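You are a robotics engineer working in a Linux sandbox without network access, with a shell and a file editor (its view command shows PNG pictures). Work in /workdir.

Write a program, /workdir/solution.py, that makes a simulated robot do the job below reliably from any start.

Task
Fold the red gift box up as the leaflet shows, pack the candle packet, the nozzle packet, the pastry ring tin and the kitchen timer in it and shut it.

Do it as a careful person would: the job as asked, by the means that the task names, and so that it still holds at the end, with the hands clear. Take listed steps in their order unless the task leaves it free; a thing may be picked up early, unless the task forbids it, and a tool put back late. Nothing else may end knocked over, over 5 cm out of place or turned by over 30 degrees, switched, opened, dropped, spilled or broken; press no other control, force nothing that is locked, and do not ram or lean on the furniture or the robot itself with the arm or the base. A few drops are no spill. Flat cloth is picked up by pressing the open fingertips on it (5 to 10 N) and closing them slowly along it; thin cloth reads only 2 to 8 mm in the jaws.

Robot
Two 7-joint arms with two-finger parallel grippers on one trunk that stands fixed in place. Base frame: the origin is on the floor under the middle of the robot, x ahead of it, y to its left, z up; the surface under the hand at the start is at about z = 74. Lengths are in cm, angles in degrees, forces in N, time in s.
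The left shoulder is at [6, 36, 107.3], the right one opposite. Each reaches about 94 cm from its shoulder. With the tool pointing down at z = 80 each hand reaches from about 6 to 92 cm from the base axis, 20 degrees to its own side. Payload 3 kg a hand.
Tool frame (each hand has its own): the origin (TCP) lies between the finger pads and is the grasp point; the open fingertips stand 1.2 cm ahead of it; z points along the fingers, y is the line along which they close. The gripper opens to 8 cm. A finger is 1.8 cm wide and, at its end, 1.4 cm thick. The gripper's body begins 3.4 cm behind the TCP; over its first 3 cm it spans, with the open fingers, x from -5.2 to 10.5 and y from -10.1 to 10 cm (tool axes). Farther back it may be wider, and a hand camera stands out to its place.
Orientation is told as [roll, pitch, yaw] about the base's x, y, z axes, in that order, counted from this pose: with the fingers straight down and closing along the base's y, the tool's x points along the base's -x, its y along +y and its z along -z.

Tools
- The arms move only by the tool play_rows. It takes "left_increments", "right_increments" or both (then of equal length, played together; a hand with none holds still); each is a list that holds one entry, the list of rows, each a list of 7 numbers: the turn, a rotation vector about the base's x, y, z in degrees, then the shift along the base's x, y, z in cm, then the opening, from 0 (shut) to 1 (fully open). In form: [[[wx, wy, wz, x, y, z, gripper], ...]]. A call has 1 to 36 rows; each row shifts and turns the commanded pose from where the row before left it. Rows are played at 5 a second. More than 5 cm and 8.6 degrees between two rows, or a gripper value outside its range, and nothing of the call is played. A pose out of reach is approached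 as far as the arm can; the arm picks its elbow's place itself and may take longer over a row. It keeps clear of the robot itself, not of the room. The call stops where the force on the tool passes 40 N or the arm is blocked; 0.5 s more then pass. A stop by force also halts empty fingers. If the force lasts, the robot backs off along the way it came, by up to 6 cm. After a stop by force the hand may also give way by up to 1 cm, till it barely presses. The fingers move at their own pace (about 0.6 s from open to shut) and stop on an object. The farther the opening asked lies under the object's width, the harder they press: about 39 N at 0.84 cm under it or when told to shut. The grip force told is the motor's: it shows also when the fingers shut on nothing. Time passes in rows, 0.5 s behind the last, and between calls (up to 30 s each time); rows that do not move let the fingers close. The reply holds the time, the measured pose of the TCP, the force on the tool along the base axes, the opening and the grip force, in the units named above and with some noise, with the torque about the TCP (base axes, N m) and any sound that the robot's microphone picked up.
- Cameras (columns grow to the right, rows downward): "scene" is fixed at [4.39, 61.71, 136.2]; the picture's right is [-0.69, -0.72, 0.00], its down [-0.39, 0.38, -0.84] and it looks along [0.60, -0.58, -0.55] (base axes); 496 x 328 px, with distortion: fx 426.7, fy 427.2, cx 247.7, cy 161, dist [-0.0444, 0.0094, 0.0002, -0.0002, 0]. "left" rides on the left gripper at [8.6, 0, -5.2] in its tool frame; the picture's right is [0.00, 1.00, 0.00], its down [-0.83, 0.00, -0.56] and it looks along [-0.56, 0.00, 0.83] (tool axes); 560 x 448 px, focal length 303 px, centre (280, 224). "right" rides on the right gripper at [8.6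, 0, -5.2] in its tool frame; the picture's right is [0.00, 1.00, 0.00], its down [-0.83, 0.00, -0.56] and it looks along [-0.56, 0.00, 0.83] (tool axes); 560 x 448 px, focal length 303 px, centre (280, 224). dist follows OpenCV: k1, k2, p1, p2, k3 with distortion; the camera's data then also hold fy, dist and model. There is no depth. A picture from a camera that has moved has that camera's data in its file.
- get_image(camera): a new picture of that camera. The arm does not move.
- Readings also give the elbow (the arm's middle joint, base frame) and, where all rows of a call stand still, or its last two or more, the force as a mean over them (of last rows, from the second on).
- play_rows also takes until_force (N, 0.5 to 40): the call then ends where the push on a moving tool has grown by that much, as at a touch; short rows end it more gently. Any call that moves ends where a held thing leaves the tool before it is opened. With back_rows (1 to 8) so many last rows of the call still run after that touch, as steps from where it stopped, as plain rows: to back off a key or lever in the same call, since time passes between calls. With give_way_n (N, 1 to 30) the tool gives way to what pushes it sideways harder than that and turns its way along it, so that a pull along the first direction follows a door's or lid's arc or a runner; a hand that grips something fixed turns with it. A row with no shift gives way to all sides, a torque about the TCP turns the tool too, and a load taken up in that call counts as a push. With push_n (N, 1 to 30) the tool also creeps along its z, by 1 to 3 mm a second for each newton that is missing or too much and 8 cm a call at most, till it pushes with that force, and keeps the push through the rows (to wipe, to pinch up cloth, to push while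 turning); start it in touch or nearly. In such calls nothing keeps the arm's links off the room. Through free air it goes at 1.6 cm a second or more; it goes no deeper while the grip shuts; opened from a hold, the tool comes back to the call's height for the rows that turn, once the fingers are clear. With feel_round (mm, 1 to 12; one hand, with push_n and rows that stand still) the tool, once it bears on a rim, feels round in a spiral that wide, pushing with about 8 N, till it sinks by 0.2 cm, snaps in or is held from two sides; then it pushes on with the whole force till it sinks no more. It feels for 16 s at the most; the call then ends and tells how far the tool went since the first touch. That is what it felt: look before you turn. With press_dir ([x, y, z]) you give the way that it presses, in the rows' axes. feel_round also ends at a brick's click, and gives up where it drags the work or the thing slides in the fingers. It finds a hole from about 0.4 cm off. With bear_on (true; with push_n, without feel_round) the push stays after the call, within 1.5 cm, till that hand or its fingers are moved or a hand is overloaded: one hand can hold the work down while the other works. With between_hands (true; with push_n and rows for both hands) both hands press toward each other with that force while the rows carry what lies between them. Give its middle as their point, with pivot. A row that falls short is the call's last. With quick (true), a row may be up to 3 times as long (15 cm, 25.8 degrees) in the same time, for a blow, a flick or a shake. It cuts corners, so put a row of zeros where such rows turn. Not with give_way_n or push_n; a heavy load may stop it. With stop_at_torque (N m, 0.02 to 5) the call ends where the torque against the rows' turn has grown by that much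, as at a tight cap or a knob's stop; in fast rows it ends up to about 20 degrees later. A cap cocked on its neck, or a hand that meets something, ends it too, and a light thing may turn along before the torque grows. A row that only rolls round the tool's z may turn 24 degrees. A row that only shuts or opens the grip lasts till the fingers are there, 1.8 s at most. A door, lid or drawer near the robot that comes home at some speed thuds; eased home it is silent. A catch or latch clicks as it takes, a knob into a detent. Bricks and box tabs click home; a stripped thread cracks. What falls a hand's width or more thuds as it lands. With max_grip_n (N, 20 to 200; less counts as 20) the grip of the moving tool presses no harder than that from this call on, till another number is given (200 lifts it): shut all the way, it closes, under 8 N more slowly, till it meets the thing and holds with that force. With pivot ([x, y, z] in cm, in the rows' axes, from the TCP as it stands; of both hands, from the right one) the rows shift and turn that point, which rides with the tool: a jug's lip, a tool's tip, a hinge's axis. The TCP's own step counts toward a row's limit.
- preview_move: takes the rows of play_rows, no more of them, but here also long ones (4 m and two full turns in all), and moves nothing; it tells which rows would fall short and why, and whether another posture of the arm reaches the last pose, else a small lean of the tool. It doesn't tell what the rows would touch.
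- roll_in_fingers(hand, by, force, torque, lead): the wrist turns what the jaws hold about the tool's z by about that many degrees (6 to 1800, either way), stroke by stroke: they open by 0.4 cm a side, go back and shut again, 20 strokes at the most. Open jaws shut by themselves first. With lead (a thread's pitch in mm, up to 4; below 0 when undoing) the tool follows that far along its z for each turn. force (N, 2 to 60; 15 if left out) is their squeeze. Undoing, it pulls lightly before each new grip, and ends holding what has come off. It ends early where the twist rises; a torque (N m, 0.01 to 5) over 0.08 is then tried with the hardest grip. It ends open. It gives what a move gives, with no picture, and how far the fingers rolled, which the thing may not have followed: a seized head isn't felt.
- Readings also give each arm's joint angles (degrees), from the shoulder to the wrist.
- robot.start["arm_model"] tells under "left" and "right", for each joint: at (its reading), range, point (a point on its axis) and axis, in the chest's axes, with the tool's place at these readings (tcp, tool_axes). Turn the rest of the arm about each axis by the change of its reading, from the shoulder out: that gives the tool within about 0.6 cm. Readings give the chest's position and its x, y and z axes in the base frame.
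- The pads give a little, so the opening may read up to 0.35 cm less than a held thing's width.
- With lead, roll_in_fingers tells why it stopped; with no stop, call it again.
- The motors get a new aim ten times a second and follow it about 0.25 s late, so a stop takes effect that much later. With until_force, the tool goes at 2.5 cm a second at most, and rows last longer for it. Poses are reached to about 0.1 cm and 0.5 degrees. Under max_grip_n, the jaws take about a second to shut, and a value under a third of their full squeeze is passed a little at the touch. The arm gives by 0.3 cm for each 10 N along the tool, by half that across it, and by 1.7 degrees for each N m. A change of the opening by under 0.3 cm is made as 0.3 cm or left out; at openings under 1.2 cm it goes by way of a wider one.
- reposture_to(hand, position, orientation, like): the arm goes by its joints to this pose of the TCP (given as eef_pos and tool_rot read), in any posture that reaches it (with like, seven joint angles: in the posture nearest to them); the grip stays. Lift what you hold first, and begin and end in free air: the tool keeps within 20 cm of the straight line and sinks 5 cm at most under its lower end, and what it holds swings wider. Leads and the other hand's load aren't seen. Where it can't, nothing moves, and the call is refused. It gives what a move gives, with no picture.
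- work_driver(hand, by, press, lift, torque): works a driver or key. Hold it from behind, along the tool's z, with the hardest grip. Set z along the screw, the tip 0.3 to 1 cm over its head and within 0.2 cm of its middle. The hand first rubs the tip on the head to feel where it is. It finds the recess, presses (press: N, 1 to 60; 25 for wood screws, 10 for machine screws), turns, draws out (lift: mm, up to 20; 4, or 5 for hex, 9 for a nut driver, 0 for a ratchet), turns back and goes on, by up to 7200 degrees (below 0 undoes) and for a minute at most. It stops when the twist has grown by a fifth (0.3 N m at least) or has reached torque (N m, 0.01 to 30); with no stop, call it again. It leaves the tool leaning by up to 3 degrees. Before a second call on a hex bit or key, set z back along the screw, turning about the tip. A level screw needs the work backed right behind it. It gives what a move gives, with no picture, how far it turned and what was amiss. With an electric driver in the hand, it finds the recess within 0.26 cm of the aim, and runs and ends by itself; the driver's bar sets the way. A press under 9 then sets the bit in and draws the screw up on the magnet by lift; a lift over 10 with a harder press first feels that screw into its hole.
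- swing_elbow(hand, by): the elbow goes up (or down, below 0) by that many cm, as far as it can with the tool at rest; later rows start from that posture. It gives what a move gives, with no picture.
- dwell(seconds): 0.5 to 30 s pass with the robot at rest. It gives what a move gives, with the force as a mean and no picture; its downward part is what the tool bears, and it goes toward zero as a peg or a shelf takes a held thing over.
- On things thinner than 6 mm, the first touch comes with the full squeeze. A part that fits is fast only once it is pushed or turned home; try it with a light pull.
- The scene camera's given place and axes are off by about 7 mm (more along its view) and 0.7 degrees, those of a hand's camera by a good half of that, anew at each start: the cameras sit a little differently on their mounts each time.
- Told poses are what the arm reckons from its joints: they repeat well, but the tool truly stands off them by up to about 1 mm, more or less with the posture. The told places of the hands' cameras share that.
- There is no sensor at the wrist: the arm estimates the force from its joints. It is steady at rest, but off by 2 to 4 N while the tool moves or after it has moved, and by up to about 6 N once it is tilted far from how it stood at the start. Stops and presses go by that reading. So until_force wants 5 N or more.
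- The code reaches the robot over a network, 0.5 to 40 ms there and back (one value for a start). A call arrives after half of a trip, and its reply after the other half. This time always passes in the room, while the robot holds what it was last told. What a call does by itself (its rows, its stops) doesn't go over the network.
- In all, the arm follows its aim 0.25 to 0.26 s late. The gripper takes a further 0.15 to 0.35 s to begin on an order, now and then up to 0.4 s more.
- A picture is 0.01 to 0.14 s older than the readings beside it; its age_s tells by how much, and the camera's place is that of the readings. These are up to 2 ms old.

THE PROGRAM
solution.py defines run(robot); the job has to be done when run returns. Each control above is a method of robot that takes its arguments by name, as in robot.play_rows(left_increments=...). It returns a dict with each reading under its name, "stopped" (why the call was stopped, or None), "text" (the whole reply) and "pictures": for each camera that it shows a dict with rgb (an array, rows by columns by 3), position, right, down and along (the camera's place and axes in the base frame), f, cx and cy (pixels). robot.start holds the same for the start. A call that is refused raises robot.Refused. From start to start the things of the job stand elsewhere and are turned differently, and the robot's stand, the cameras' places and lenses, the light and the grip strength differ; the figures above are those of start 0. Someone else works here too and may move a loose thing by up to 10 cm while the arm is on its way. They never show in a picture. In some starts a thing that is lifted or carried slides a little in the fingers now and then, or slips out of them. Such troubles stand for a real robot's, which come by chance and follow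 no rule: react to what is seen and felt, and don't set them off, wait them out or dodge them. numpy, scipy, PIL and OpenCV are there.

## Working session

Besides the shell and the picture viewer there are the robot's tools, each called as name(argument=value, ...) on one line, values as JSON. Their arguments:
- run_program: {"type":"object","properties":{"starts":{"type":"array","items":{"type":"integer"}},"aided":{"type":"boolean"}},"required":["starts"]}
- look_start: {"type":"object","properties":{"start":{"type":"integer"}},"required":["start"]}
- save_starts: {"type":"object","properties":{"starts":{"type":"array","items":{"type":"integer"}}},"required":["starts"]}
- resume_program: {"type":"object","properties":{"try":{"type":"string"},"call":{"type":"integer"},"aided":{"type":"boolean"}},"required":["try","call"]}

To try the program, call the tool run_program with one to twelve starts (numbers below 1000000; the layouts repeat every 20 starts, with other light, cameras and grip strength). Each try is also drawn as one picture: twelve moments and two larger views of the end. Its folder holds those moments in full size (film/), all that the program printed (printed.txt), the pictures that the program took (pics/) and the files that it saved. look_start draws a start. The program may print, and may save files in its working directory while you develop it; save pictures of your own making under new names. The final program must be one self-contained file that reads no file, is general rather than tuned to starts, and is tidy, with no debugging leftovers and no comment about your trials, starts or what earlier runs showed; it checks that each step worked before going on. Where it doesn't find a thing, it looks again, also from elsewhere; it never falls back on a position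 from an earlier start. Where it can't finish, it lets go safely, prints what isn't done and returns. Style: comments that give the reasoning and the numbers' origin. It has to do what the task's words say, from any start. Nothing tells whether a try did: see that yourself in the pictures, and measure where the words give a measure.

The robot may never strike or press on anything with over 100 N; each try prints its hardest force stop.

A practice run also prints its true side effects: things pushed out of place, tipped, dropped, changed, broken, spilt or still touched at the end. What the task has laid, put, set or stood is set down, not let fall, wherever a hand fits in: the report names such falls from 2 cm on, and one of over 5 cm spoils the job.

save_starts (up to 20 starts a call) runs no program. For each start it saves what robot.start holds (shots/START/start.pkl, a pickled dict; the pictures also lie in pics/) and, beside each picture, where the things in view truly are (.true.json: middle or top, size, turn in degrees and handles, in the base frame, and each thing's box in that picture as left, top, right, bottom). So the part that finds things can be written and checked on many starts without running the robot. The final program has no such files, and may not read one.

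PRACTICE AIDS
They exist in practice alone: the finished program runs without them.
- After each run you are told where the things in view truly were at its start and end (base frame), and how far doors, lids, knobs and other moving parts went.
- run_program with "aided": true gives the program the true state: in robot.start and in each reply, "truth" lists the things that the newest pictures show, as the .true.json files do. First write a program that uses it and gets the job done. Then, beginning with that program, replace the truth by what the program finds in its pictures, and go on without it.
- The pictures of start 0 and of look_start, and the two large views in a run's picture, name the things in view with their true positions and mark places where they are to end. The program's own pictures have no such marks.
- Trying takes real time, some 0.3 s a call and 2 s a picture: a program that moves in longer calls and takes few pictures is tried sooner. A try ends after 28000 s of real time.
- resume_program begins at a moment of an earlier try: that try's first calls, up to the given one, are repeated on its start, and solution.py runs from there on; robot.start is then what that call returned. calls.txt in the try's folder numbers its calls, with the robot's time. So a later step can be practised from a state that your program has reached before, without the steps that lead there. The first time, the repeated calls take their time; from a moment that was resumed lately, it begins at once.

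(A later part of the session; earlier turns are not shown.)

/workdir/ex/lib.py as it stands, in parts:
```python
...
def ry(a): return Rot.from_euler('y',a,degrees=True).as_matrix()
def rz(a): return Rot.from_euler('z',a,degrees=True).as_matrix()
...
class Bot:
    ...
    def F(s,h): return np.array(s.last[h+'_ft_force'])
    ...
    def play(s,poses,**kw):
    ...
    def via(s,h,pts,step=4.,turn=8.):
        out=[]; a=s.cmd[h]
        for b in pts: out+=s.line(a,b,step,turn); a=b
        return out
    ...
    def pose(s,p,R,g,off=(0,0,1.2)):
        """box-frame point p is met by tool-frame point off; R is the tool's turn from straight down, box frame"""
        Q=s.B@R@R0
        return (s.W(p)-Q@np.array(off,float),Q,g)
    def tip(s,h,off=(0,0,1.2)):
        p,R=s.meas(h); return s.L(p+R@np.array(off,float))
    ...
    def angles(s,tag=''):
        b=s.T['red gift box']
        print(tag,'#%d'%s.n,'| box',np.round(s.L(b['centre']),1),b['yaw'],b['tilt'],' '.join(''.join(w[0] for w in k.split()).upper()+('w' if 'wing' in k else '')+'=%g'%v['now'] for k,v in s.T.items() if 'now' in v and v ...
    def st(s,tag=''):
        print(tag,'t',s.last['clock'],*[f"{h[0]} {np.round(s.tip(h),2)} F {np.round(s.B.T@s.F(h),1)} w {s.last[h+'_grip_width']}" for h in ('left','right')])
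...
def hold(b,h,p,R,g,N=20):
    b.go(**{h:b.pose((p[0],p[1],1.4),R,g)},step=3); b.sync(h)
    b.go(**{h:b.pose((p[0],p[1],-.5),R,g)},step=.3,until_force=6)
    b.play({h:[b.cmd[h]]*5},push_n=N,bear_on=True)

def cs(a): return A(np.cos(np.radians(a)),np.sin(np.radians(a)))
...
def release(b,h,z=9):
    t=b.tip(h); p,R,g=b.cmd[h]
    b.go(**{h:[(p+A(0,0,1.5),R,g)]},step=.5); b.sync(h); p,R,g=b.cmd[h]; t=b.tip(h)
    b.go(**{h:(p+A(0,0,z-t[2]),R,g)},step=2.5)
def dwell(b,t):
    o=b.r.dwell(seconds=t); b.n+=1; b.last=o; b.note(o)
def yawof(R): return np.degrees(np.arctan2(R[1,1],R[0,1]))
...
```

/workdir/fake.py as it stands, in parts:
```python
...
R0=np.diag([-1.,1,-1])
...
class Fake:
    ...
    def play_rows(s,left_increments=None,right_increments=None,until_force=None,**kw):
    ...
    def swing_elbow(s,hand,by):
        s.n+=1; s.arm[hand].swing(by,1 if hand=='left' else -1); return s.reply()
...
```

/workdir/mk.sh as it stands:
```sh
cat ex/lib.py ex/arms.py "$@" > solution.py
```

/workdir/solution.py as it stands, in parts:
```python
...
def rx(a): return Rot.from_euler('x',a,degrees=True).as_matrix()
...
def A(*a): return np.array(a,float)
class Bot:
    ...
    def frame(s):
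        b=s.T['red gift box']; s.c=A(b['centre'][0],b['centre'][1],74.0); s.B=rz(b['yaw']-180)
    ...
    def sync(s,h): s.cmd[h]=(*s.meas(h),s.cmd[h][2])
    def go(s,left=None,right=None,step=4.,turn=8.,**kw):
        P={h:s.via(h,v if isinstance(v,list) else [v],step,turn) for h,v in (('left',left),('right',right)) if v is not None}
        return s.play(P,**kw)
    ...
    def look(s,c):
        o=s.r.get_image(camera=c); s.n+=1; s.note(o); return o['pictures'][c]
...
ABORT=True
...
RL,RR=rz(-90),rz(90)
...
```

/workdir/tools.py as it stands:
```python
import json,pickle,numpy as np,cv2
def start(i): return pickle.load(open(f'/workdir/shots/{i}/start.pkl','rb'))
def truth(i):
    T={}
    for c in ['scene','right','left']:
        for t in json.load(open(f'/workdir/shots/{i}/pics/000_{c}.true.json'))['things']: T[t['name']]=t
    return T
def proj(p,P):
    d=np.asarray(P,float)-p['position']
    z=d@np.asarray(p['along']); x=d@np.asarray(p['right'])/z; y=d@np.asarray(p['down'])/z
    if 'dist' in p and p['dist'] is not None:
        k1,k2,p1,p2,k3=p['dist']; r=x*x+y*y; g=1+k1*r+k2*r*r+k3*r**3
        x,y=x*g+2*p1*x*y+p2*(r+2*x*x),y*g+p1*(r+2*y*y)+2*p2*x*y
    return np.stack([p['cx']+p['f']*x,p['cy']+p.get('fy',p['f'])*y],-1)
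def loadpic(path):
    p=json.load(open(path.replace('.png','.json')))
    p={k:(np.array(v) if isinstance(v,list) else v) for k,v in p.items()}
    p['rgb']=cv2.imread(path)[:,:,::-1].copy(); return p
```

run_program(starts=[9], aided=true)

```text
start 9: the program ran to its end; ended at 29 s after 16 calls; force stops 1, the hardest at 40 N; side effects: gift is still touched; picture: runs/025_start9/film.png
truly, at the start (base frame, cm): red gift box middle [51.3, -20.3, 74.1], turned 175.0 degrees; candle packet middle [52.9, 28.6, 75.4], turned -85.0 degrees; red gift box inside top [51.3, -20.5, 74.3], turned 175.0 degrees; nozzle packet middle [46.8, 14.3, 75.4], turned -80.0 degrees; pastry ring tin middle [45.2, 27.7, 75.4], turned -173.0 degrees; kitchen timer middle [54.5, 15.2, 75.4], turned -173.0 degrees; white goods tray middle [50.0, 21.2, 74.6], turned -173.0 degrees; red gift box right side middle [41.2, -19.4, 74.1], turned to -0.0 degrees (shut 90.0, open 0.0); red gift box back wall middle [50.4, -30.9, 74.1], turned to -0.0 degrees (shut 90.0, open 0.0); red gift box left side middle [61.4, -21.2, 74.1], turned to -0.0 degrees (shut 90.0, open 0.0); red gift box front wall middle [52.2, -9.7, 74.1], turned to -0.0 degrees (shut 90.0, open 0.0); red gift box right back ear middle [40.3, -30.0, 74.1], turned to 0.0 degrees (shut 90.0, open 0.0); red gift box wall top middle [52.5, -6.9, 74.1], turned to -0.0 degrees (shut 90.0, open 0.0); red gift box right front ear middle [42.2, -8.7, 74.1], turned to -0.0 degrees (shut 90.0, open 0.0); red gift box left back ear middle [60.5, -31.7, 74.1], turned to 0.0 degrees (shut 90.0, open 0.0); red gift box left front ear middle [62.3, -10.5, 74.1], turned to -0.0 degrees (shut 90.0, open 0.0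)
truly, at the end (base frame, cm): red gift box middle [51.5, -20.2, 74.1], turned 174.0 degrees; candle packet middle [52.9, 28.6, 75.4], turned -85.0 degrees; red gift box inside top [51.4, -20.4, 74.3], turned 174.0 degrees; nozzle packet middle [46.8, 14.3, 75.4], turned -80.0 degrees; pastry ring tin middle [45.2, 27.7, 75.4], turned -173.0 degrees; kitchen timer middle [54.5, 15.2, 75.4], turned -173.0 degrees; red gift box back wall middle [50.4, -30.8, 74.2], turned to 0.0 degrees (shut 90.0, open 0.0); red gift box right front ear middle [42.5, -8.6, 74.7], turned to 0.0 degrees (shut 90.0, open 0.0); red gift box right side middle [41.5, -19.3, 74.7], turned to 12.9 degrees (shut 90.0, open 0.0); red gift box left side middle [61.5, -21.2, 74.2], turned to 0.0 degrees (shut 90.0, open 0.0); red gift box right back ear middle [40.4, -29.8, 74.7], turned to 0.0 degrees (shut 90.0, open 0.0); red gift box left back ear middle [60.5, -31.7, 74.2], turned to 0.0 degrees (shut 90.0, open 0.0); red gift box front wall middle [52.5, -9.7, 74.2], turned to 0.0 degrees (shut 90.0, open 0.0); red gift box lid middle [49.4, -40.9, 74.2], turned to -0.0 degrees (shut 90.0, open 0.0); red gift box wall top middle [52.8, -6.9, 74.2], turned to -0.0 degrees (shut 90.0, open 0.0); red gift box left front ear middle [62.6, -10.5, 74.2], turned to 0.0 degrees (shut 90.0, open 0.0)
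truly, parts that move: red gift box right side turns from 90 (shut) to 0 (open) degrees: -0 at the start, -0 to 12.9 on the way, 12.9 at the end; red gift box back wall turns from 90 (shut) to 0 (open) degrees: -0 at the start, -0 to -0 on the way, 0 at the end; red gift box left side turns from 90 (shut) to 0 (open) degrees: -0 at the start, -0 to -0 on the way, 0 at the end; red gift box front wall turns from 90 (shut) to 0 (open) degrees: -0 at the start, -0 to -0 on the way, 0 at the end; red gift box right back ear turns from 90 (shut) to 0 (open) degrees: 0 at the start, 0 to 0 on the way, 0 at the end; red gift box wall top turns from 90 (shut) to 0 (open) degrees: -0 at the start, -0 to -0 on the way, -0 at the end; red gift box right front ear turns from 90 (shut) to 0 (open) degrees: -0 at the start, -0 to -0 on the way, 0 at the end; red gift box left back ear turns from 90 (shut) to 0 (open) degrees: 0 at the start, 0 to 0 on the way, 0 at the end
top z=0.05 t 26.0 l [-11.78   6.14   3.82] F [ 1.8 -1.8  0. ] w 0.0 r [ 0.16 -3.89  0.4 ] F [ 1.5 -2.9 19.2] w 7.99
top #14 | box [0.2 0.1 0.1] 174.0 0 RS=12.9
rest #15 | box [0.2 0.1 0.1] 174.0 0 RS=12.9
  NOTE 16 right 1.46 stopped in row 2 (right hand): the force on the tool passed its limit at 40 N (the readings are from after the stop); the commanded pose is now the measured one
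STOP t 29.4 l [-14.5    6.11   8.17] F [ 2.9 -0.5  0. ] w 0.0 r [ 0.11 -3.93  0.45] F [ 0.1 -1.1  1. ] w 7.99
 #16 | box [0.2 0.1 0.1] 174.0 0 RS=12.9
```

```bash
cd /workdir && ls ex; for r in 012 013 015 016 017 018 019 020 021 022; do echo == $r; grep -E "^(top|rest|over)" runs/${r}_start9/printed.txt | cut -c1-150 | head -6; done; cat runs/025*/calls.txt | tail -10
```

```text
arms.py
e1.py
e2.py
e3.py
e4.py
e5.py
e6.py
e7.py
e8.py
e9.py
lib.py
r1.py
s1.py
== 012
top z=0.02 t 18.6 l [-0.03  3.67  0.39] F [-4.6  3.8 19.2] w 7.99 r [11.78 -6.44  4.06] F [ 9.2 -4.2  3.8] w 0.0
top #10 | box [-0.1 -0.2  0.1] 174.0 0 LS=51.1
rest #11 | box [-0.1 -0.2  0.1] 174.0 0 LS=21.8
top z=-0.48 t 32.3 l [0.46 3.82 0.41] F [ 6.6  3.7 19.1] w 7.95 r [-11.84  -6.31   3.31] F [-11.7  -5.9   3.6] w 0.0
top #14 | box [ 0.5 -0.1  0.1] 176.0 0 RS=41.9 LS=21.8
rest #15 | box [ 0.5 -0.1  0.1] 176.0 0 RS=16.5 LS=21.8
== 013
== 015
top z=0.08 t 23.9 l [0.05 3.93 0.39] F [-3.2  3.6 20.4] w 7.99 r [11.59 -6.14  4.04] F [-0.1 -0.1  0.3] w 0.0
top #13 | box [-1.6  0.4  0.1] 175.0 0 
rest #14 | box [-1.6  0.4  0.1] 175.0 0 
top z=0.35 t 38.4 l [0.08 3.93 0.4 ] F [-2.6  3.  18.4] w 7.99 r [-11.49  -6.12   4.35] F [-0.1 -1.  -1. ] w 0.0
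top #18 | box [-1.6  0.4  0.1] 175.0 0 
rest #19 | box [-1.6  0.4  0.1] 175.0 0 
== 016
== 017
== 018
== 019
== 020
== 021
== 022
7 10.6 s play_rows
8 12.3 s play_rows
9 13.8 s play_rows
10 15.5 s play_rows
11 17.0 s play_rows
12 18.5 s play_rows
13 24.0 s play_rows
14 26.0 s dwell
15 28.6 s play_rows
16 29.4 s play_rows
```

View /workdir/runs/025_start9/film.png

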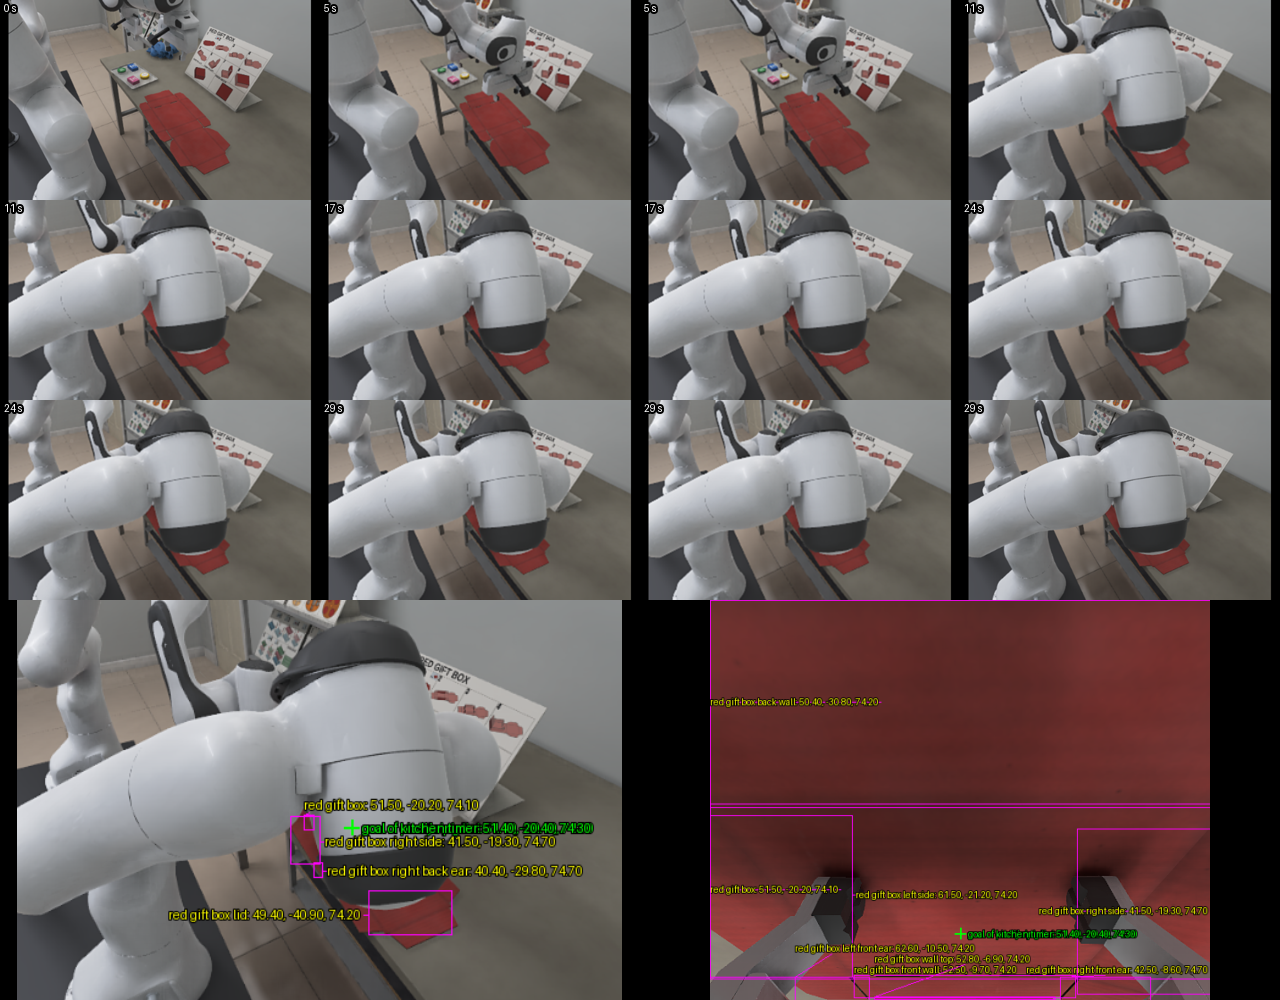

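```bash
cd /workdir && sed -n '/^def hold/,$p' runs/012_start9/solution.py; sed -n '/^def run/,$p' runs/015_start9/solution.py | head -30; cat runs/016*/printed.txt | cut -c1-170| head; cat runs/014*/printed.txt | cut -c1-170| head
```

```text
def hold(b,h,p,R,g,N=20):
    b.go(**{h:b.pose((p[0],p[1],1.2),R,g)})
    b.go(**{h:b.pose((p[0],p[1],-.5),R,g)},step=.3,until_force=6)
    b.play({h:[b.cmd[h]]*5},push_n=N,bear_on=True)

def cs(a): return A(np.cos(np.radians(a)),np.sin(np.radians(a)))
RL,RR=rz(-90),rz(90)
def release(b,h,z=9):
    t=b.tip(h); p,R,g=b.cmd[h]
    b.go(**{h:(p+A(0,0,z-t[2]),R,g)},step=2.5)
HL=rx(-8)@RL; PR=rx(15)@RR
def lift_side(b,s,v=-7.0,top=56):
    off=(.9,1.4*s,1.2)
    P=lambda r,z:b.pose((s*(7.65+r),v,z),PR,0,off)
    b.go(right=[P(5.7,7),P(5.6,.8)],step=3)
    b.go(right=P(5.6,-.5),step=.3,until_force=5)
    z=b.tip('right',off)[2]
    rows=b.via('right',[P(5.6,z),P(4.3,z)],step=.25)
    rows+=[P(4.3*cs(a)[0],z+4.3*cs(a)[1]) for a in list(range(2,20,2))+list(range(20,top+1,4))]
    b.play({'right':rows}); b.st('top z=%.2f'%z); b.angles('top')
    b.go(right=[P(3.6,3.2),P(5.2,3.2),P(5.2,7.5)],step=1); b.angles('rest')
def side2(b,s,over,v=-2):
    off=(0,1.4*s,1.2)
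    P=lambda r,z:b.pose((s*(7.65+r),v,z),RR,0,off)
    b.go(right=[P(5.2,8),P(5.2,2.3)],step=3)
    rows=[]
    for a in np.arange(35,90,5):
        c,n=cs(a); rows.append(P(4.9*c+.15*n+.2,.15+4.9*n-.8))
    def face(a):
        c,n=cs(a); return P(4.1*c+.15*n,.15+4.1*n-.15*c)
    rows+=[face(a) for a in np.linspace(93,over,6)]
    b.play({'right':rows}); b.st('over'); b.angles('over %d'%over)
    b.play({'right':[face(a) for a in np.linspace(over,70,8)[1:]]+[P(2.5,6),P(2.5,8)]}); b.angles('rest')
def ear(b,h,s,f,over,R,z=2.5,r=4.3):
    # closed fingers as a block 1.8 x 2.8; its nearest corner or face touches the ear
    Q=R@R0; ex,ey=Q[:2,0],Q[:2,1]
    def P(a,zz=z,gap=0):
        c,n=cs(a); d=A(-s*n,f*c); nrm=A(s*c,f*n)
        reach=.9*abs(nrm@ex)+1.5*abs(nrm@ey)
        p=A(s*7.65,f*7.82)+r*d+(.15+reach+gap)*nrm
        return b.pose((p[0],p[1],zz),R,0)
    b.go(**{h:[P(0,9,1.2),P(0,z,1.2)]},step=3)
    b.play({h:[P(a) for a in np.linspace(0,over,16)]}); b.st('ear'); b.angles('ear over %d'%over)
    b.play({h:[P(a) for a in np.linspace(over,72,6)[1:]]+[P(72,5.5),P(72,9)]}); b.angles('ear rest')
def part1(b):
    b.go(left=b.pose((0,12,12),HL,1),right=b.pose((14,-12,12),PR,0))
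    hold(b,'left',(0,4.0),HL,1,20); b.st('held'); b.angles()
    lift_side(b,1); lift_side(b,-1)
    release(b,'left',7); b.go(left=b.pose((0,16.3,7),RL,1)); hold(b,'left',(0,16.3),RL,1,20); b.angles('held2')
    side2(b,-1,108); side2(b,1,112)
    ear(b,'right',1,-1,112,RR); ear(b,'right',-1,-1,116,RR)
    b.go(right=b.pose((0,-18,9),RR,1)); hold(b,'right',(0,-18),RR,1,20); release(b,'left',9)
    b.go(left=b.pose((0,16.3,9),RL,0))
    ear(b,'left',1,1,112,RL); ear(b,'left',-1,1,116,RL)
def run(robot):
    b=Bot(robot); b.frame(); survey(b); part1(b)
    release(b,'right',12); b.look('scene')
def run(robot):
    b=Bot(robot); b.frame()
    b.go(left=b.pose((-8,14,30),rz(0),1),right=b.pose((-8,-16,30),rz(0),1)); b.look('left'); b.look('right')
    part1(b,(54,-21))
    release(b,'right',12); b.look('scene')
clock: 36.4
left_eef_pos: [54.13, -17.08, 75.59]
left_tool_rot: [0.0, -7.8, -90.3]
left_ft_force: [-2.4, 3.0, 18.3]
left_still pressing with: 20
left_torque: [0.31, 0.27, 0.03]
left_grip_width: 7.99
left_gripper_force: 0.1
left_joint angles: [29.0, 55.8, 21.1, 87.1, -20.0, 35.4, -33.8]
left_elbow: [31.19, 18.6, 118.71]
held t 9.7 l [0.03 3.98 0.43] F [-3.8  6.1 20.2] w 8.0 r [ 13.89 -11.95  12.08] F [ 0.9  0.6 -0.7] w 0.0
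 #7 | box [0.  0.  0.1] -179.0 0 
  NOTE 8 right 3.97 stopped in row 6 (right hand): the force on the tool passed its limit at 40 N (the readings are from after the stop); the commanded pose is now the me
top z=4.41 t 20.2 l [0.05 3.98 0.48] F [1.5 0.8 0.7] w 8.0 r [11.53 -6.12  8.37] F [-0.  -0.9 -0.9] w 0.0
top #11 | box [0.  0.  0.2] -179.0 0 
rest #12 | box [0.  0.  0.2] -179.0 0 
top z=0.05 t 35.9 l [0.03 3.98 0.48] F [ 0.5 -0.5  0.7] w 8.0 r [-11.65  -6.23   4.07] F [-1.4 -0.1 -0.3] w 0.0
top #16 | box [ 0.6 -0.   0.2] -179.0 0 
rest #17 | box [ 0.6 -0.1  0.2] -179.0 0 
held2 #22 | box [0.  0.  0.2] -179.0 0 
```

```bash
cd /workdir && cat > ex/r2.py <<'EOF'
def run(robot):
    global ABORT; ABORT=False
    b=Bot(robot); b.frame(); print(b.last['right_joint angles'],b.last['right_eef_pos'],b.last['right_tool_rot'])
    for k in range(3):
        o=robot.play_rows(right_increments=[[[0,0,0,0,0,.5,1]]]); b.last=o; print(o['stopped'],o['right_joint angles'],o['right_eef_pos'],o['right_tool_rot'],o['right_ft_force'])
    b.sync('right')
    b.go(left=(A(45,0,95),RL@R0,1),right=(A(50,-25,95),RR@R0,0))
    Q=rx(-56)@RL@R0; cam=A(50,-25+17,94.5); p=cam-Q@A(8.6,0,-5.2)
    b.go(left=[(p+A(0,10,0),Q,1),(p,Q,1)]); b.look('left')
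    b.go(right=(A(50,-25,95),RR@R0,.4)); b.look('left')
    b.go(left=(p+A(0,12,0),Q,1)); b.go(right=(A(50,-25,95),R0,0)); b.go(left=(p+A(0,4,0),Q,1)); b.look('left')
EOF
sh mk.sh ex/s1.py ex/r2.py && python fake.py solution.py 9 | cut -c1-160 | grep -v '#' | tail -8
```

```text
None [11.4, -13.9, 7.0, 134.3, 2.0, 59.4, 17.2] [np.float64(50.09674454847931), np.float64(-21.040782183169213), np.float64(106.81065586931908)] [np.float64(0.0
  CLEAR 2 (2.2, 10, 8)
  CLEAR 4 (2.2, 10, 8)
  CLEAR 8 (0.6, 10, 8)
  call 5 clear (2.2, 10, 8) short {'l': np.float64(0.0)} limit {'l': 57, 'r': 29}
  call 7 clear (2.2, 10, 8) short {'r': np.float64(0.0)} limit {'l': 57, 'r': 29}
  call 11 clear (0.6, 10, 8) short {'l': np.float64(0.0)} limit {'l': 56, 'r': 29}
calls 12 time 13
```

```bash
cd /workdir && sed -i 's/-25+17,94.5/-25+19,94.5/; s/p+A(0,4,0)/p+A(0,5.5,0)/' ex/r2.py && sh mk.sh ex/s1.py ex/r2.py && python fake.py solution.py 9 | cut -c1-160 | grep -v '#' | tail -4
```

```text
  CLEAR 2 (3.9, 10, 8)
  CLEAR 4 (3.9, 10, 8)
  CLEAR 8 (3.9, 10, 8)
calls 12 time 13
```

resume_program(try="025_start9", call=15, aided=true)

```text
start 9: the program ran to its end; ended at 42 s after 12 calls; force stops 1, the hardest at 40 N; side effects: none; picture: runs/026_start9/film.png
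truly, at the start (base frame, cm): red gift box middle [51.3, -20.3, 74.1], turned 175.0 degrees; candle packet middle [52.9, 28.6, 75.4], turned -85.0 degrees; red gift box inside top [51.3, -20.5, 74.3], turned 175.0 degrees; nozzle packet middle [46.8, 14.3, 75.4], turned -80.0 degrees; pastry ring tin middle [45.2, 27.7, 75.4], turned -173.0 degrees; kitchen timer middle [54.5, 15.2, 75.4], turned -173.0 degrees; white goods tray middle [50.0, 21.2, 74.6], turned -173.0 degrees; red gift box right side middle [41.2, -19.4, 74.1], turned to -0.0 degrees (shut 90.0, open 0.0); red gift box back wall middle [50.4, -30.9, 74.1], turned to -0.0 degrees (shut 90.0, open 0.0); red gift box left side middle [61.4, -21.2, 74.1], turned to -0.0 degrees (shut 90.0, open 0.0); red gift box front wall middle [52.2, -9.7, 74.1], turned to -0.0 degrees (shut 90.0, open 0.0); red gift box right back ear middle [40.3, -30.0, 74.1], turned to 0.0 degrees (shut 90.0, open 0.0); red gift box wall top middle [52.5, -6.9, 74.1], turned to -0.0 degrees (shut 90.0, open 0.0); red gift box right front ear middle [42.2, -8.7, 74.1], turned to -0.0 degrees (shut 90.0, open 0.0); red gift box left back ear middle [60.5, -31.7, 74.1], turned to 0.0 degrees (shut 90.0, open 0.0); red gift box left front ear middle [62.3, -10.5, 74.1], turned to -0.0 degrees (shut 90.0, open 0.0)
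truly, at the end (base frame, cm): red gift box middle [51.5, -20.2, 74.2], turned 174.0 degrees; candle packet middle [52.9, 28.6, 75.4], turned -85.0 degrees; red gift box inside top [51.4, -20.4, 74.3], turned 174.0 degrees; nozzle packet middle [46.8, 14.3, 75.4], turned -80.0 degrees; pastry ring tin middle [45.2, 27.7, 75.4], turned -173.0 degrees; kitchen timer middle [54.5, 15.2, 75.4], turned -173.0 degrees; red gift box back wall middle [50.4, -30.8, 74.2], turned to -0.0 degrees (shut 90.0, open 0.0); red gift box right side middle [41.5, -19.3, 74.7], turned to 12.9 degrees (shut 90.0, open 0.0); red gift box right back ear middle [40.4, -29.8, 74.7], turned to 0.0 degrees (shut 90.0, open 0.0); red gift box left side middle [61.5, -21.2, 74.2], turned to 0.0 degrees (shut 90.0, open 0.0); red gift box left back ear middle [60.5, -31.7, 74.2], turned to 0.0 degrees (shut 90.0, open 0.0); red gift box front wall middle [52.5, -9.7, 74.2], turned to 0.0 degrees (shut 90.0, open 0.0); red gift box wall top middle [52.8, -6.9, 74.2], turned to -0.0 degrees (shut 90.0, open 0.0); red gift box right front ear middle [42.5, -8.6, 74.7], turned to 0.0 degrees (shut 90.0, open 0.0); red gift box inner wall middle [53.0, -4.1, 74.2], turned to -0.0 degrees (shut 90.0, open 0.0); red gift box lid middle [49.5, -40.9, 74.1], turned to -0.0 degrees (shut 90.0, open 0.0)
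truly, parts that move: red gift box right side turns from 90 (shut) to 0 (open) degrees: -0 at the start, -0 to 12.9 on the way, 12.9 at the end; red gift box back wall turns from 90 (shut) to 0 (open) degrees: -0 at the start, -0 to -0 on the way, -0 at the end; red gift box left side turns from 90 (shut) to 0 (open) degrees: -0 at the start, -0 to -0 on the way, 0 at the end; red gift box front wall turns from 90 (shut) to 0 (open) degrees: -0 at the start, -0 to -0 on the way, 0 at the end; red gift box right back ear turns from 90 (shut) to 0 (open) degrees: 0 at the start, 0 to 0 on the way, 0 at the end; red gift box wall top turns from 90 (shut) to 0 (open) degrees: -0 at the start, -0 to -0 on the way, -0 at the end; red gift box right front ear turns from 90 (shut) to 0 (open) degrees: -0 at the start, -0 to -0 on the way, 0 at the end; red gift box left back ear turns from 90 (shut) to 0 (open) degrees: 0 at the start, 0 to 0 on the way, 0 at the end
[119.5, -60.0, -119.3, 134.9, -81.9, 41.8, -22.4] [51.08, -24.37, 75.6] [-0.1, -7.9, 84.5]
stopped in row 1 (right hand): the force on the tool passed its limit at 40 N (the readings are from after the stop); the commanded pose is now the measured one [119.5, -59.8, -119.2, 135.0, -81.9, 42.0, -22.1] [51.03, -24.38, 75.64] [0.0, -7.7, 84.3] [0.0, -1.1, 1.0]
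None [119.0, -59.4, -118.5, 135.4, -81.2, 42.2, -22.5] [51.06, -24.37, 76.11] [0.0, -7.7, 84.3] [1.1, -0.2, 0.0]
None [118.4, -59.0, -117.8, 135.7, -80.5, 42.5, -22.8] [51.02, -24.37, 76.6] [0.0, -7.7, 84.3] [0.9, -0.1, -0.1]
  CLEAR 2 (3.9, 10, 8)
  CLEAR 4 (3.9, 10, 8)
  CLEAR 8 (3.9, 10, 8)
```

```bash
cd /workdir && ls runs/026*/pics; python -c "
import cv2,glob,numpy as np
from tools import *
out=[]
for f in sorted(glob.glob('runs/026*/pics/*_left.png'))[-3:]:
    p=loadpic(f); im=cv2.imread(f); c=proj(p,[50,-25,95.8]).astype(int); K=6; x0,y0=c[0]-55,c[1]-55
    z=cv2.resize(im[y0:y0+110,x0:x0+110],None,fx=K,fy=K,interpolation=cv2.INTER_CUBIC); z=(255*(z/255.)**.6).astype(np.uint8)
    for x in np.arange(-3,3.1,1):
        for h in np.arange(-1.2,3.1,1):
            q=(proj(p,[50+x,-25,95+h])-[x0,y0]+.5)*K; cv2.circle(z,tuple(q.astype(int)),2,(0,0,255),-1)
    out.append(z)
cv2.imwrite('v/a.png',np.hstack(out))
"
```

```text
028_left.json
028_left.png
030_left.json
030_left.png
035_left.json
035_left.png
```

View /workdir/v/a.png

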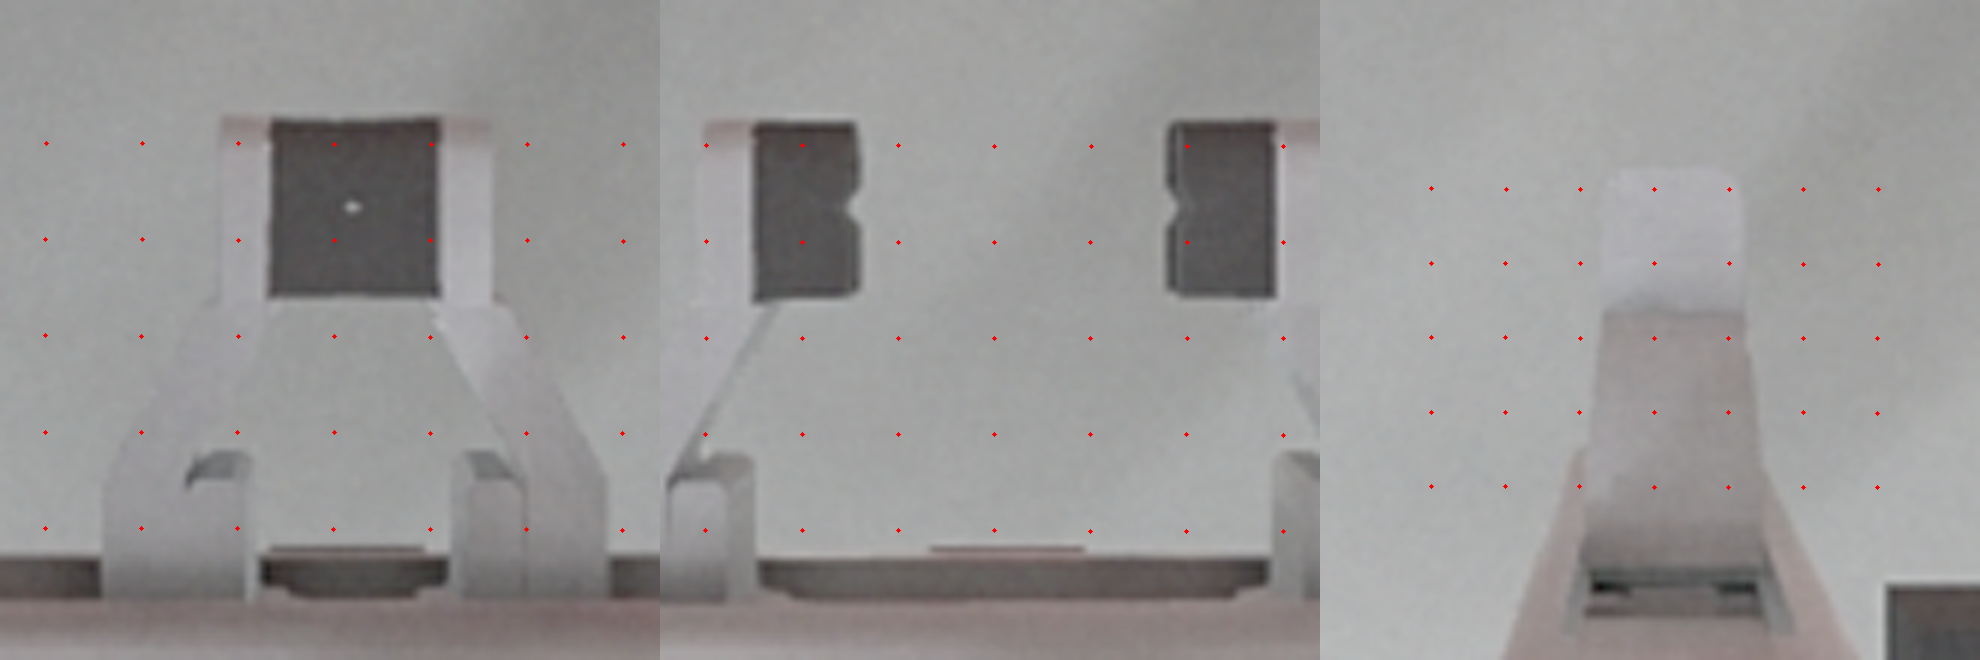

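```bash
cd /workdir && python - <<'EOF'
import re
s=open('ex/lib.py').read()
s=s.replace("b.go(**{h:[(p+A(0,0,1.5),R,g)]},step=.5); b.sync(h)","b.go(**{h:[(p+A(0,0,2),R,g)]},step=2.5); b.sync(h)")
open('ex/lib.py','w').write(s)
EOF
cat > ex/s2.py <<'EOF'
SG={'left':1,'right':-1}; OTHER={'left':'right','right':'left'}; ACROSS={'left':RL,'right':RR}
def lean(h,a): return rx(-a*SG[h])@ACROSS[h]
def press(b,h,p,N=20,g=1,a=12):
    b.frame(); hold(b,h,p,lean(h,a),g,N); b.frame()
def prep(b):
    b.frame()
    b.go(left=b.pose((-14,12,32),rz(0),1),right=b.pose((-14,-14,32),rz(0),1)); b.look('left'); b.look('right')
    b.go(left=(A(50,0,92),RL@R0,1),right=(A(50,-30,92),RR@R0,1))
    b.last=b.r.swing_elbow(hand='right',by=-12); b.n+=1; b.sync('right')
def lift_side(b,h,s,top=60,bite=.55):
    off=(.9,4*s*SG[h],1.2); b.frame(); v=7*SG[h]; R=ry(2.5*s)@lean(h,6)
    P=lambda r,z:b.pose((s*(7.65+r),v,z),R,1,off)
    b.go(**{h:[P(3,8),P(3,1.2)]},step=3); b.sync(h)
    b.go(**{h:P(3,-.3)},step=.3,until_force=5)
    z=b.tip(h,off)[2]-.3
    b.go(**{h:[P(3,1),P(5.7,1),P(5.7,z+.3)]},step=1.5); b.sync(h)
    r=4.9-bite
    b.play({h:b.via(h,[P(5.5,z),P(r,z)],step=.25)}); b.st('bite z=%.2f'%z)
    for aa in (range(2,21,2),range(24,top+1,4)):
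        b.play({h:[P(r*cs(a)[0],z+r*cs(a)[1]) for a in aa]}); b.st('top'); b.angles('top')
    dwell(b,2)
    b.go(**{h:[P(3.9,2.9),P(5.5,2.6),P(5.5,8)]},step=1); b.angles('rest')
def side2(b,h,s,over,a0=30):
    off=(.9,4*s*SG[h],1.2); b.frame(); v=-4*SG[h]; R=lean(h,6)
    P=lambda r,z:b.pose((s*(7.65+r),v,z),R,1,off)
    def at(a):
        c,n=cs(a)
        if a<=85: return P(4.9*c+.15*n,.15+4.9*n-.9)
        return P(4.0*c+.15*n,.15+4.0*n-.15*c)
    z0=4.9*cs(a0)[1]-.75
    b.go(**{h:[P(5.6,8),P(5.6,z0)]},step=3); b.sync(h)
    b.play({h:b.via(h,[at(a0)],step=.5)+[at(a) for a in np.linspace(a0,90,12)]}); b.st(); b.angles('90')
    b.play({h:[at(a) for a in np.linspace(90,over,12)[1:]]}); dwell(b,5); b.st(); b.angles('over %d'%over)
    b.play({h:[at(a) for a in np.linspace(over,70,9)[1:]]+[P(2.8,6),P(2.8,8)]}); b.angles('rest')
def near_side(b):
    yaw=yawof(b.B)-90; h='left' if yaw<5 else 'right'; o=OTHER[h]
    b.go(**{h:b.pose((-10,14*SG[h],12),lean(h,6),1),o:b.pose((0,6*SG[o],10),lean(o,12),1)})
    press(b,o,(0,4*SG[o])); lift_side(b,h,-1)
    release(b,o,7); b.go(**{o:b.pose((0,17*SG[o],7),lean(o,12),1)}); press(b,o,(0,17*SG[o]))
    side2(b,h,-1,154); release(b,o,9)
EOF
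cat > ex/r1.py <<'EOF'
def run(robot):
    b=Bot(robot); prep(b); near_side(b)
EOF
sh mk.sh ex/s2.py ex/r1.py && python fake.py solution.py 9 | cut -c1-160 | grep -v '#'
```

```text
== start 9
bite z=-0.60 t 17.2 l [-8.01  6.11 -0.33] F [0. 0. 0.] w 8.0 r [ 0.   -4.    0.05] F [0. 0. 0.] w 8.0
top t 19.7 l [-7.75  6.11  1.16] F [0. 0. 0.] w 8.0 r [ 0.   -4.    0.05] F [0. 0. 0.] w 8.0
top t 22.2 l [-5.83  6.11  3.44] F [0. 0. 0.] w 8.0 r [ 0.   -4.    0.05] F [0. 0. 0.] w 8.0
 t 38.9 l [-3.8  -4.89  4.24] F [0. 0. 0.] w 8.0 r [  0.   -17.     0.04] F [0. 0. 0.] w 8.0
 t 46.6 l [-0.12 -4.89  2.13] F [0. 0. 0.] w 8.0 r [  0.   -17.     0.04] F [0. 0. 0.] w 8.0
calls 30 time 51
```

run_program(starts=[9], aided=true)

```text
start 9: the program ran to its end; ended at 56 s after 30 calls; force stops 0; side effects: none; picture: runs/027_start9/film.png
truly, at the start (base frame, cm): red gift box middle [51.3, -20.3, 74.1], turned 175.0 degrees; candle packet middle [52.9, 28.6, 75.4], turned -85.0 degrees; red gift box inside top [51.3, -20.5, 74.3], turned 175.0 degrees; nozzle packet middle [46.8, 14.3, 75.4], turned -80.0 degrees; pastry ring tin middle [45.2, 27.7, 75.4], turned -173.0 degrees; kitchen timer middle [54.5, 15.2, 75.4], turned -173.0 degrees; white goods tray middle [50.0, 21.2, 74.6], turned -173.0 degrees; red gift box right side middle [41.2, -19.4, 74.1], turned to -0.0 degrees (shut 90.0, open 0.0); red gift box back wall middle [50.4, -30.9, 74.1], turned to -0.0 degrees (shut 90.0, open 0.0); red gift box left side middle [61.4, -21.2, 74.1], turned to -0.0 degrees (shut 90.0, open 0.0); red gift box front wall middle [52.2, -9.7, 74.1], turned to -0.0 degrees (shut 90.0, open 0.0); red gift box right back ear middle [40.3, -30.0, 74.1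], turned to 0.0 degrees (shut 90.0, open 0.0); red gift box wall top middle [52.5, -6.9, 74.1], turned to -0.0 degrees (shut 90.0, open 0.0); red gift box right front ear middle [42.2, -8.7, 74.1], turned to -0.0 degrees (shut 90.0, open 0.0); red gift box left back ear middle [60.5, -31.7, 74.1], turned to 0.0 degrees (shut 90.0, open 0.0); red gift box left front ear middle [62.3, -10.5, 74.1], turned to -0.0 degrees (shut 90.0, open 0.0)
truly, at the end (base frame, cm): red gift box middle [51.4, -20.2, 74.2], turned 175.0 degrees; candle packet middle [52.9, 28.6, 75.4], turned -85.0 degrees; red gift box inside top [51.4, -20.4, 74.3], turned 175.0 degrees; nozzle packet middle [46.8, 14.3, 75.4], turned -80.0 degrees; pastry ring tin middle [45.2, 27.7, 75.4], turned -173.0 degrees; kitchen timer middle [54.5, 15.2, 75.4], turned -173.0 degrees; red gift box lid middle [49.4, -40.8, 74.1], turned to 0.0 degrees (shut 90.0, open 0.0); red gift box right side middle [41.3, -19.3, 74.2], turned to 0.0 degrees (shut 90.0, open 0.0); red gift box right back ear middle [40.3, -29.8, 74.2], turned to 0.0 degrees (shut 90.0, open 0.0); red gift box back wall middle [50.4, -30.8, 74.2], turned to -0.0 degrees (shut 90.0, open 0.0); red gift box left lid wing middle [58.5, -42.0, 74.2], turned to 0.0 degrees (shut 90.0, open 0.0); red gift box right lid wing middle [40.4, -40.3, 74.2], turned to 0.0 degrees (shut 90.0, open 0.0); red gift box left back ear middle [60.4, -31.7, 74.2], turned to 0.0 degrees (shut 90.0, open 0.0); red gift box lid flap middle [48.5, -50.4, 74.2], turned to 0.0 degrees (shut 90.0, open 0.0); red gift box right front ear middle [42.3, -8.6, 74.2], turned to 0.0 degrees (shut 90.0, open 0.0); red gift box front wall middle [52.4, -9.6, 74.2],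 turned to 0.0 degrees (shut 90.0, open 0.0)
truly, parts that move: red gift box right side turns from 90 (shut) to 0 (open) degrees: -0 at the start, -0 to -0 on the way, 0 at the end; red gift box back wall turns from 90 (shut) to 0 (open) degrees: -0 at the start, -0 to -0 on the way, -0 at the end; red gift box left side turns from 90 (shut) to 0 (open) degrees: -0 at the start, -0 to -0 on the way, 0 at the end; red gift box front wall turns from 90 (shut) to 0 (open) degrees: -0 at the start, -0 to -0 on the way, 0 at the end; red gift box right back ear turns from 90 (shut) to 0 (open) degrees: 0 at the start, 0 to 0 on the way, 0 at the end; red gift box wall top turns from 90 (shut) to 0 (open) degrees: -0 at the start, -0 to -0 on the way, -0 at the end; red gift box right front ear turns from 90 (shut) to 0 (open) degrees: -0 at the start, -0 to -0 on the way, 0 at the end; red gift box left back ear turns from 90 (shut) to 0 (open) degrees: 0 at the start, 0 to 0 on the way, 0 at the end
bite z=0.06 t 20.4 l [-8.37  6.16  0.32] F [-7.3  1.5  3.5] w 7.99 r [ 0.16 -3.96  0.48] F [ 2.2 -4.3 18.9] w 7.99
top t 22.9 l [-7.76  6.15  1.87] F [ 0.3 -1.9 -2. ] w 7.99 r [ 0.21 -3.94  0.49] F [ 2.6 -3.6 19.2] w 7.99
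top #14 | box [0.2 0.1 0.1] 174.0 0 
top t 25.4 l [-5.83  6.13  4.08] F [0.1 0.3 0.9] w 7.99 r [ 0.2  -3.93  0.49] F [ 2.5 -3.4 19. ] w 7.99
top #15 | box [0.2 0.1 0.1] 175.0 0 
rest #17 | box [0.2 0.1 0.1] 175.0 0 
 t 43.0 l [-3.79 -4.8   4.16] F [-1.2 -0.4  2.2] w 7.99 r [  0.11 -16.92   0.49] F [-0.3 -3.  20.1] w 7.99
90 #25 | box [0.  0.  0.2] 175.0 0 
 t 51.2 l [-0.09 -4.86  2.13] F [ 1.2 -0.4  3.1] w 7.99 r [  0.11 -16.92   0.49] F [-0.4 -2.8 20.2] w 7.99
over 154 #27 | box [0.  0.  0.2] 175.0 0 
rest #28 | box [0.  0.  0.2] 175.0 0
```

```bash
cd /workdir && cat runs/027*/calls.txt | head -12 | tr '\n' ';'; cat > ex/r2.py <<'EOF'
def trial(b,tag,R,off,g,bite,tilt,dz=0,h='left',s=-1):
    b.frame(); v=7
    P=lambda r,z,t=0:b.pose((s*(7.65+r),v,z),ry(t*s)@R,g,off)
    b.go(**{h:[P(3,3),P(3,1.2)]},step=3); b.sync(h)
    b.go(**{h:P(3,-.3)},step=.3,until_force=5)
    z=b.tip(h,off)[2]-.3+dz
    b.go(**{h:[P(3,1),P(5.5,1),P(5.5,z+.3)]},step=1.5); b.sync(h)
    r=4.9-bite
    def pr(): return '%s%s=%s'%(np.round(b.tip(h,off)[[0,2]],2),np.round(b.F(h)[[0,2]],1),b.T['right side']['now'])
    b.play({h:b.via(h,[P(5.3,z),P(r,z)],step=.25)}); out=[pr()]
    for aa in ((1,2,3),(5,7),(9,11,13)):
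        b.play({h:[P(r*cs(a)[0],z+r*cs(a)[1],min(tilt,a*1.5)) for a in aa]}); out.append(pr())
    print(tag,'z %.2f'%z,*out)
    b.go(**{h:[P(r,.3),P(5.5,.5),P(5.5,3)]},step=.5)
def run(robot):
    b=Bot(robot)
    trial(b,'pad',ry(-2.5)@lean('left',0),(0,-4,1.2),1,.7,0,-.1)
    trial(b,'pad tilt',ry(-2.5)@lean('left',0),(0,-4,1.2),1,.7,15,-.1)
    trial(b,'back',lean('left',6),(.9,1.4,1.2),0,.7,0)
    trial(b,'back tilt',lean('left',6),(.9,1.4,1.2),0,.7,20)
    print(b.T['right side'])
EOF
sh mk.sh ex/s2.py ex/r2.py
```

```text
1 2.4 s play_rows;2 2.4 s get_image;3 2.4 s get_image;4 5.3 s play_rows;5 8.1 s swing_elbow;6 9.2 s play_rows;7 10.5 s play_rows;8 12.1 s play_rows;9 13.6 s play_rows;10 15.5 s play_rows;11 17.2 s play_rows;12 18.5 s play_rows;
```

resume_program(try="027_start9", call=9, aided=true)

```text
start 9: the program ran to its end; ended at 32 s after 13 calls; force stops 1, the hardest at 54 N; side effects: gift is still touched; picture: runs/028_start9/film.png
truly, at the start (base frame, cm): red gift box middle [51.3, -20.3, 74.1], turned 175.0 degrees; candle packet middle [52.9, 28.6, 75.4], turned -85.0 degrees; red gift box inside top [51.3, -20.5, 74.3], turned 175.0 degrees; nozzle packet middle [46.8, 14.3, 75.4], turned -80.0 degrees; pastry ring tin middle [45.2, 27.7, 75.4], turned -173.0 degrees; kitchen timer middle [54.5, 15.2, 75.4], turned -173.0 degrees; white goods tray middle [50.0, 21.2, 74.6], turned -173.0 degrees; red gift box right side middle [41.2, -19.4, 74.1], turned to -0.0 degrees (shut 90.0, open 0.0); red gift box back wall middle [50.4, -30.9, 74.1], turned to -0.0 degrees (shut 90.0, open 0.0); red gift box left side middle [61.4, -21.2, 74.1], turned to -0.0 degrees (shut 90.0, open 0.0); red gift box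 front wall middle [52.2, -9.7, 74.1], turned to -0.0 degrees (shut 90.0, open 0.0); red gift box right back ear middle [40.3, -30.0, 74.1], turned to 0.0 degrees (shut 90.0, open 0.0); red gift box wall top middle [52.5, -6.9, 74.1], turned to -0.0 degrees (shut 90.0, open 0.0); red gift box right front ear middle [42.2, -8.7, 74.1], turned to -0.0 degrees (shut 90.0, open 0.0); red gift box left back ear middle [60.5, -31.7, 74.1], turned to 0.0 degrees (shut 90.0, open 0.0); red gift box left front ear middle [62.3, -10.5, 74.1], turned to -0.0 degrees (shut 90.0, open 0.0)
truly, at the end (base frame, cm): red gift box middle [51.5, -20.2, 74.1], turned 174.0 degrees; candle packet middle [52.9, 28.6, 75.4], turned -85.0 degrees; red gift box inside top [51.5, -20.4, 74.3], turned 174.0 degrees; nozzle packet middle [46.8, 14.3, 75.4], turned -80.0 degrees; pastry ring tin middle [45.2, 27.7, 75.4], turned -173.0 degrees; kitchen timer middle [54.5, 15.2, 75.4], turned -173.0 degrees; red gift box right front ear middle [42.5, -8.5, 74.2], turned to 0.0 degrees (shut 90.0, open 0.0); red gift box back wall middle [50.5, -30.8, 74.2], turned to 0.0 degrees (shut 90.0, open 0.0); red gift box right side middle [41.4, -19.2, 74.2], turned to 0.0 degrees (shut 90.0, open 0.0); red gift box front wall middle [52.5, -9.6, 74.2], turned to 0.0 degrees (shut 90.0, open 0.0); red gift box wall top middle [52.8, -6.9, 74.2], turned to -0.0 degrees (shut 90.0, open 0.0); red gift box left side middle [61.6, -21.2, 74.2], turned to 0.0 degrees (shut 90.0, open 0.0); red gift box inner wall middle [53.1, -4.1, 74.2], turned to -0.0 degrees (shut 90.0, open 0.0); red gift box lid middle [49.5, -40.8, 74.2], turned to -0.0 degrees (shut 90.0, open 0.0); red gift box left front ear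 middle [62.6, -10.5, 74.2], turned to 0.0 degrees (shut 90.0, open 0.0); red gift box left lid wing middle [58.5, -42.0, 74.2], turned to 0.0 degrees (shut 90.0, open 0.0)
truly, parts that move: red gift box right side turns from 90 (shut) to 0 (open) degrees: -0 at the start, -0 to 7.2 on the way, 0 at the end; red gift box back wall turns from 90 (shut) to 0 (open) degrees: -0 at the start, -0 to -0 on the way, 0 at the end; red gift box left side turns from 90 (shut) to 0 (open) degrees: -0 at the start, -0 to -0 on the way, 0 at the end; red gift box front wall turns from 90 (shut) to 0 (open) degrees: -0 at the start, -0 to -0 on the way, 0 at the end; red gift box right back ear turns from 90 (shut) to 0 (open) degrees: 0 at the start, 0 to 0 on the way, 0 at the end; red gift box wall top turns from 90 (shut) to 0 (open) degrees: -0 at the start, -0 to -0 on the way, -0 at the end; red gift box right front ear turns from 90 (shut) to 0 (open) degrees: -0 at the start, -0 to -0 on the way, 0 at the end; red gift box left back ear turns from 90 (shut) to 0 (open) degrees: 0 at the start, 0 to 0 on the way, 0 at the end
pad z -0.04 [-12.21   0.01][-8.6  3. ]=0.0 [-12.19   0.05][-6.8 -1. ]=0.6 [-12.17   0.33][-7.4 -0.2]=3.6 [-12.11   0.63][-9.2 -3.1]=7.2
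  NOTE 13 left 1.02 stopped in row 2 (left hand): the force on the tool passed its limit at 54 N (the readings are from after the stop); the commanded pose is now the measured one
STOP t 32.0 l [-8.87  6.98  0.17] F [ 0.4 -1.4  3.6] w 7.99 r [ 0.11 -4.1   0.5 ] F [ 1.4 -1.6  3.7] w 7.99
 #13 | box [-0.1 -0.   0.1] 174.0 0
```

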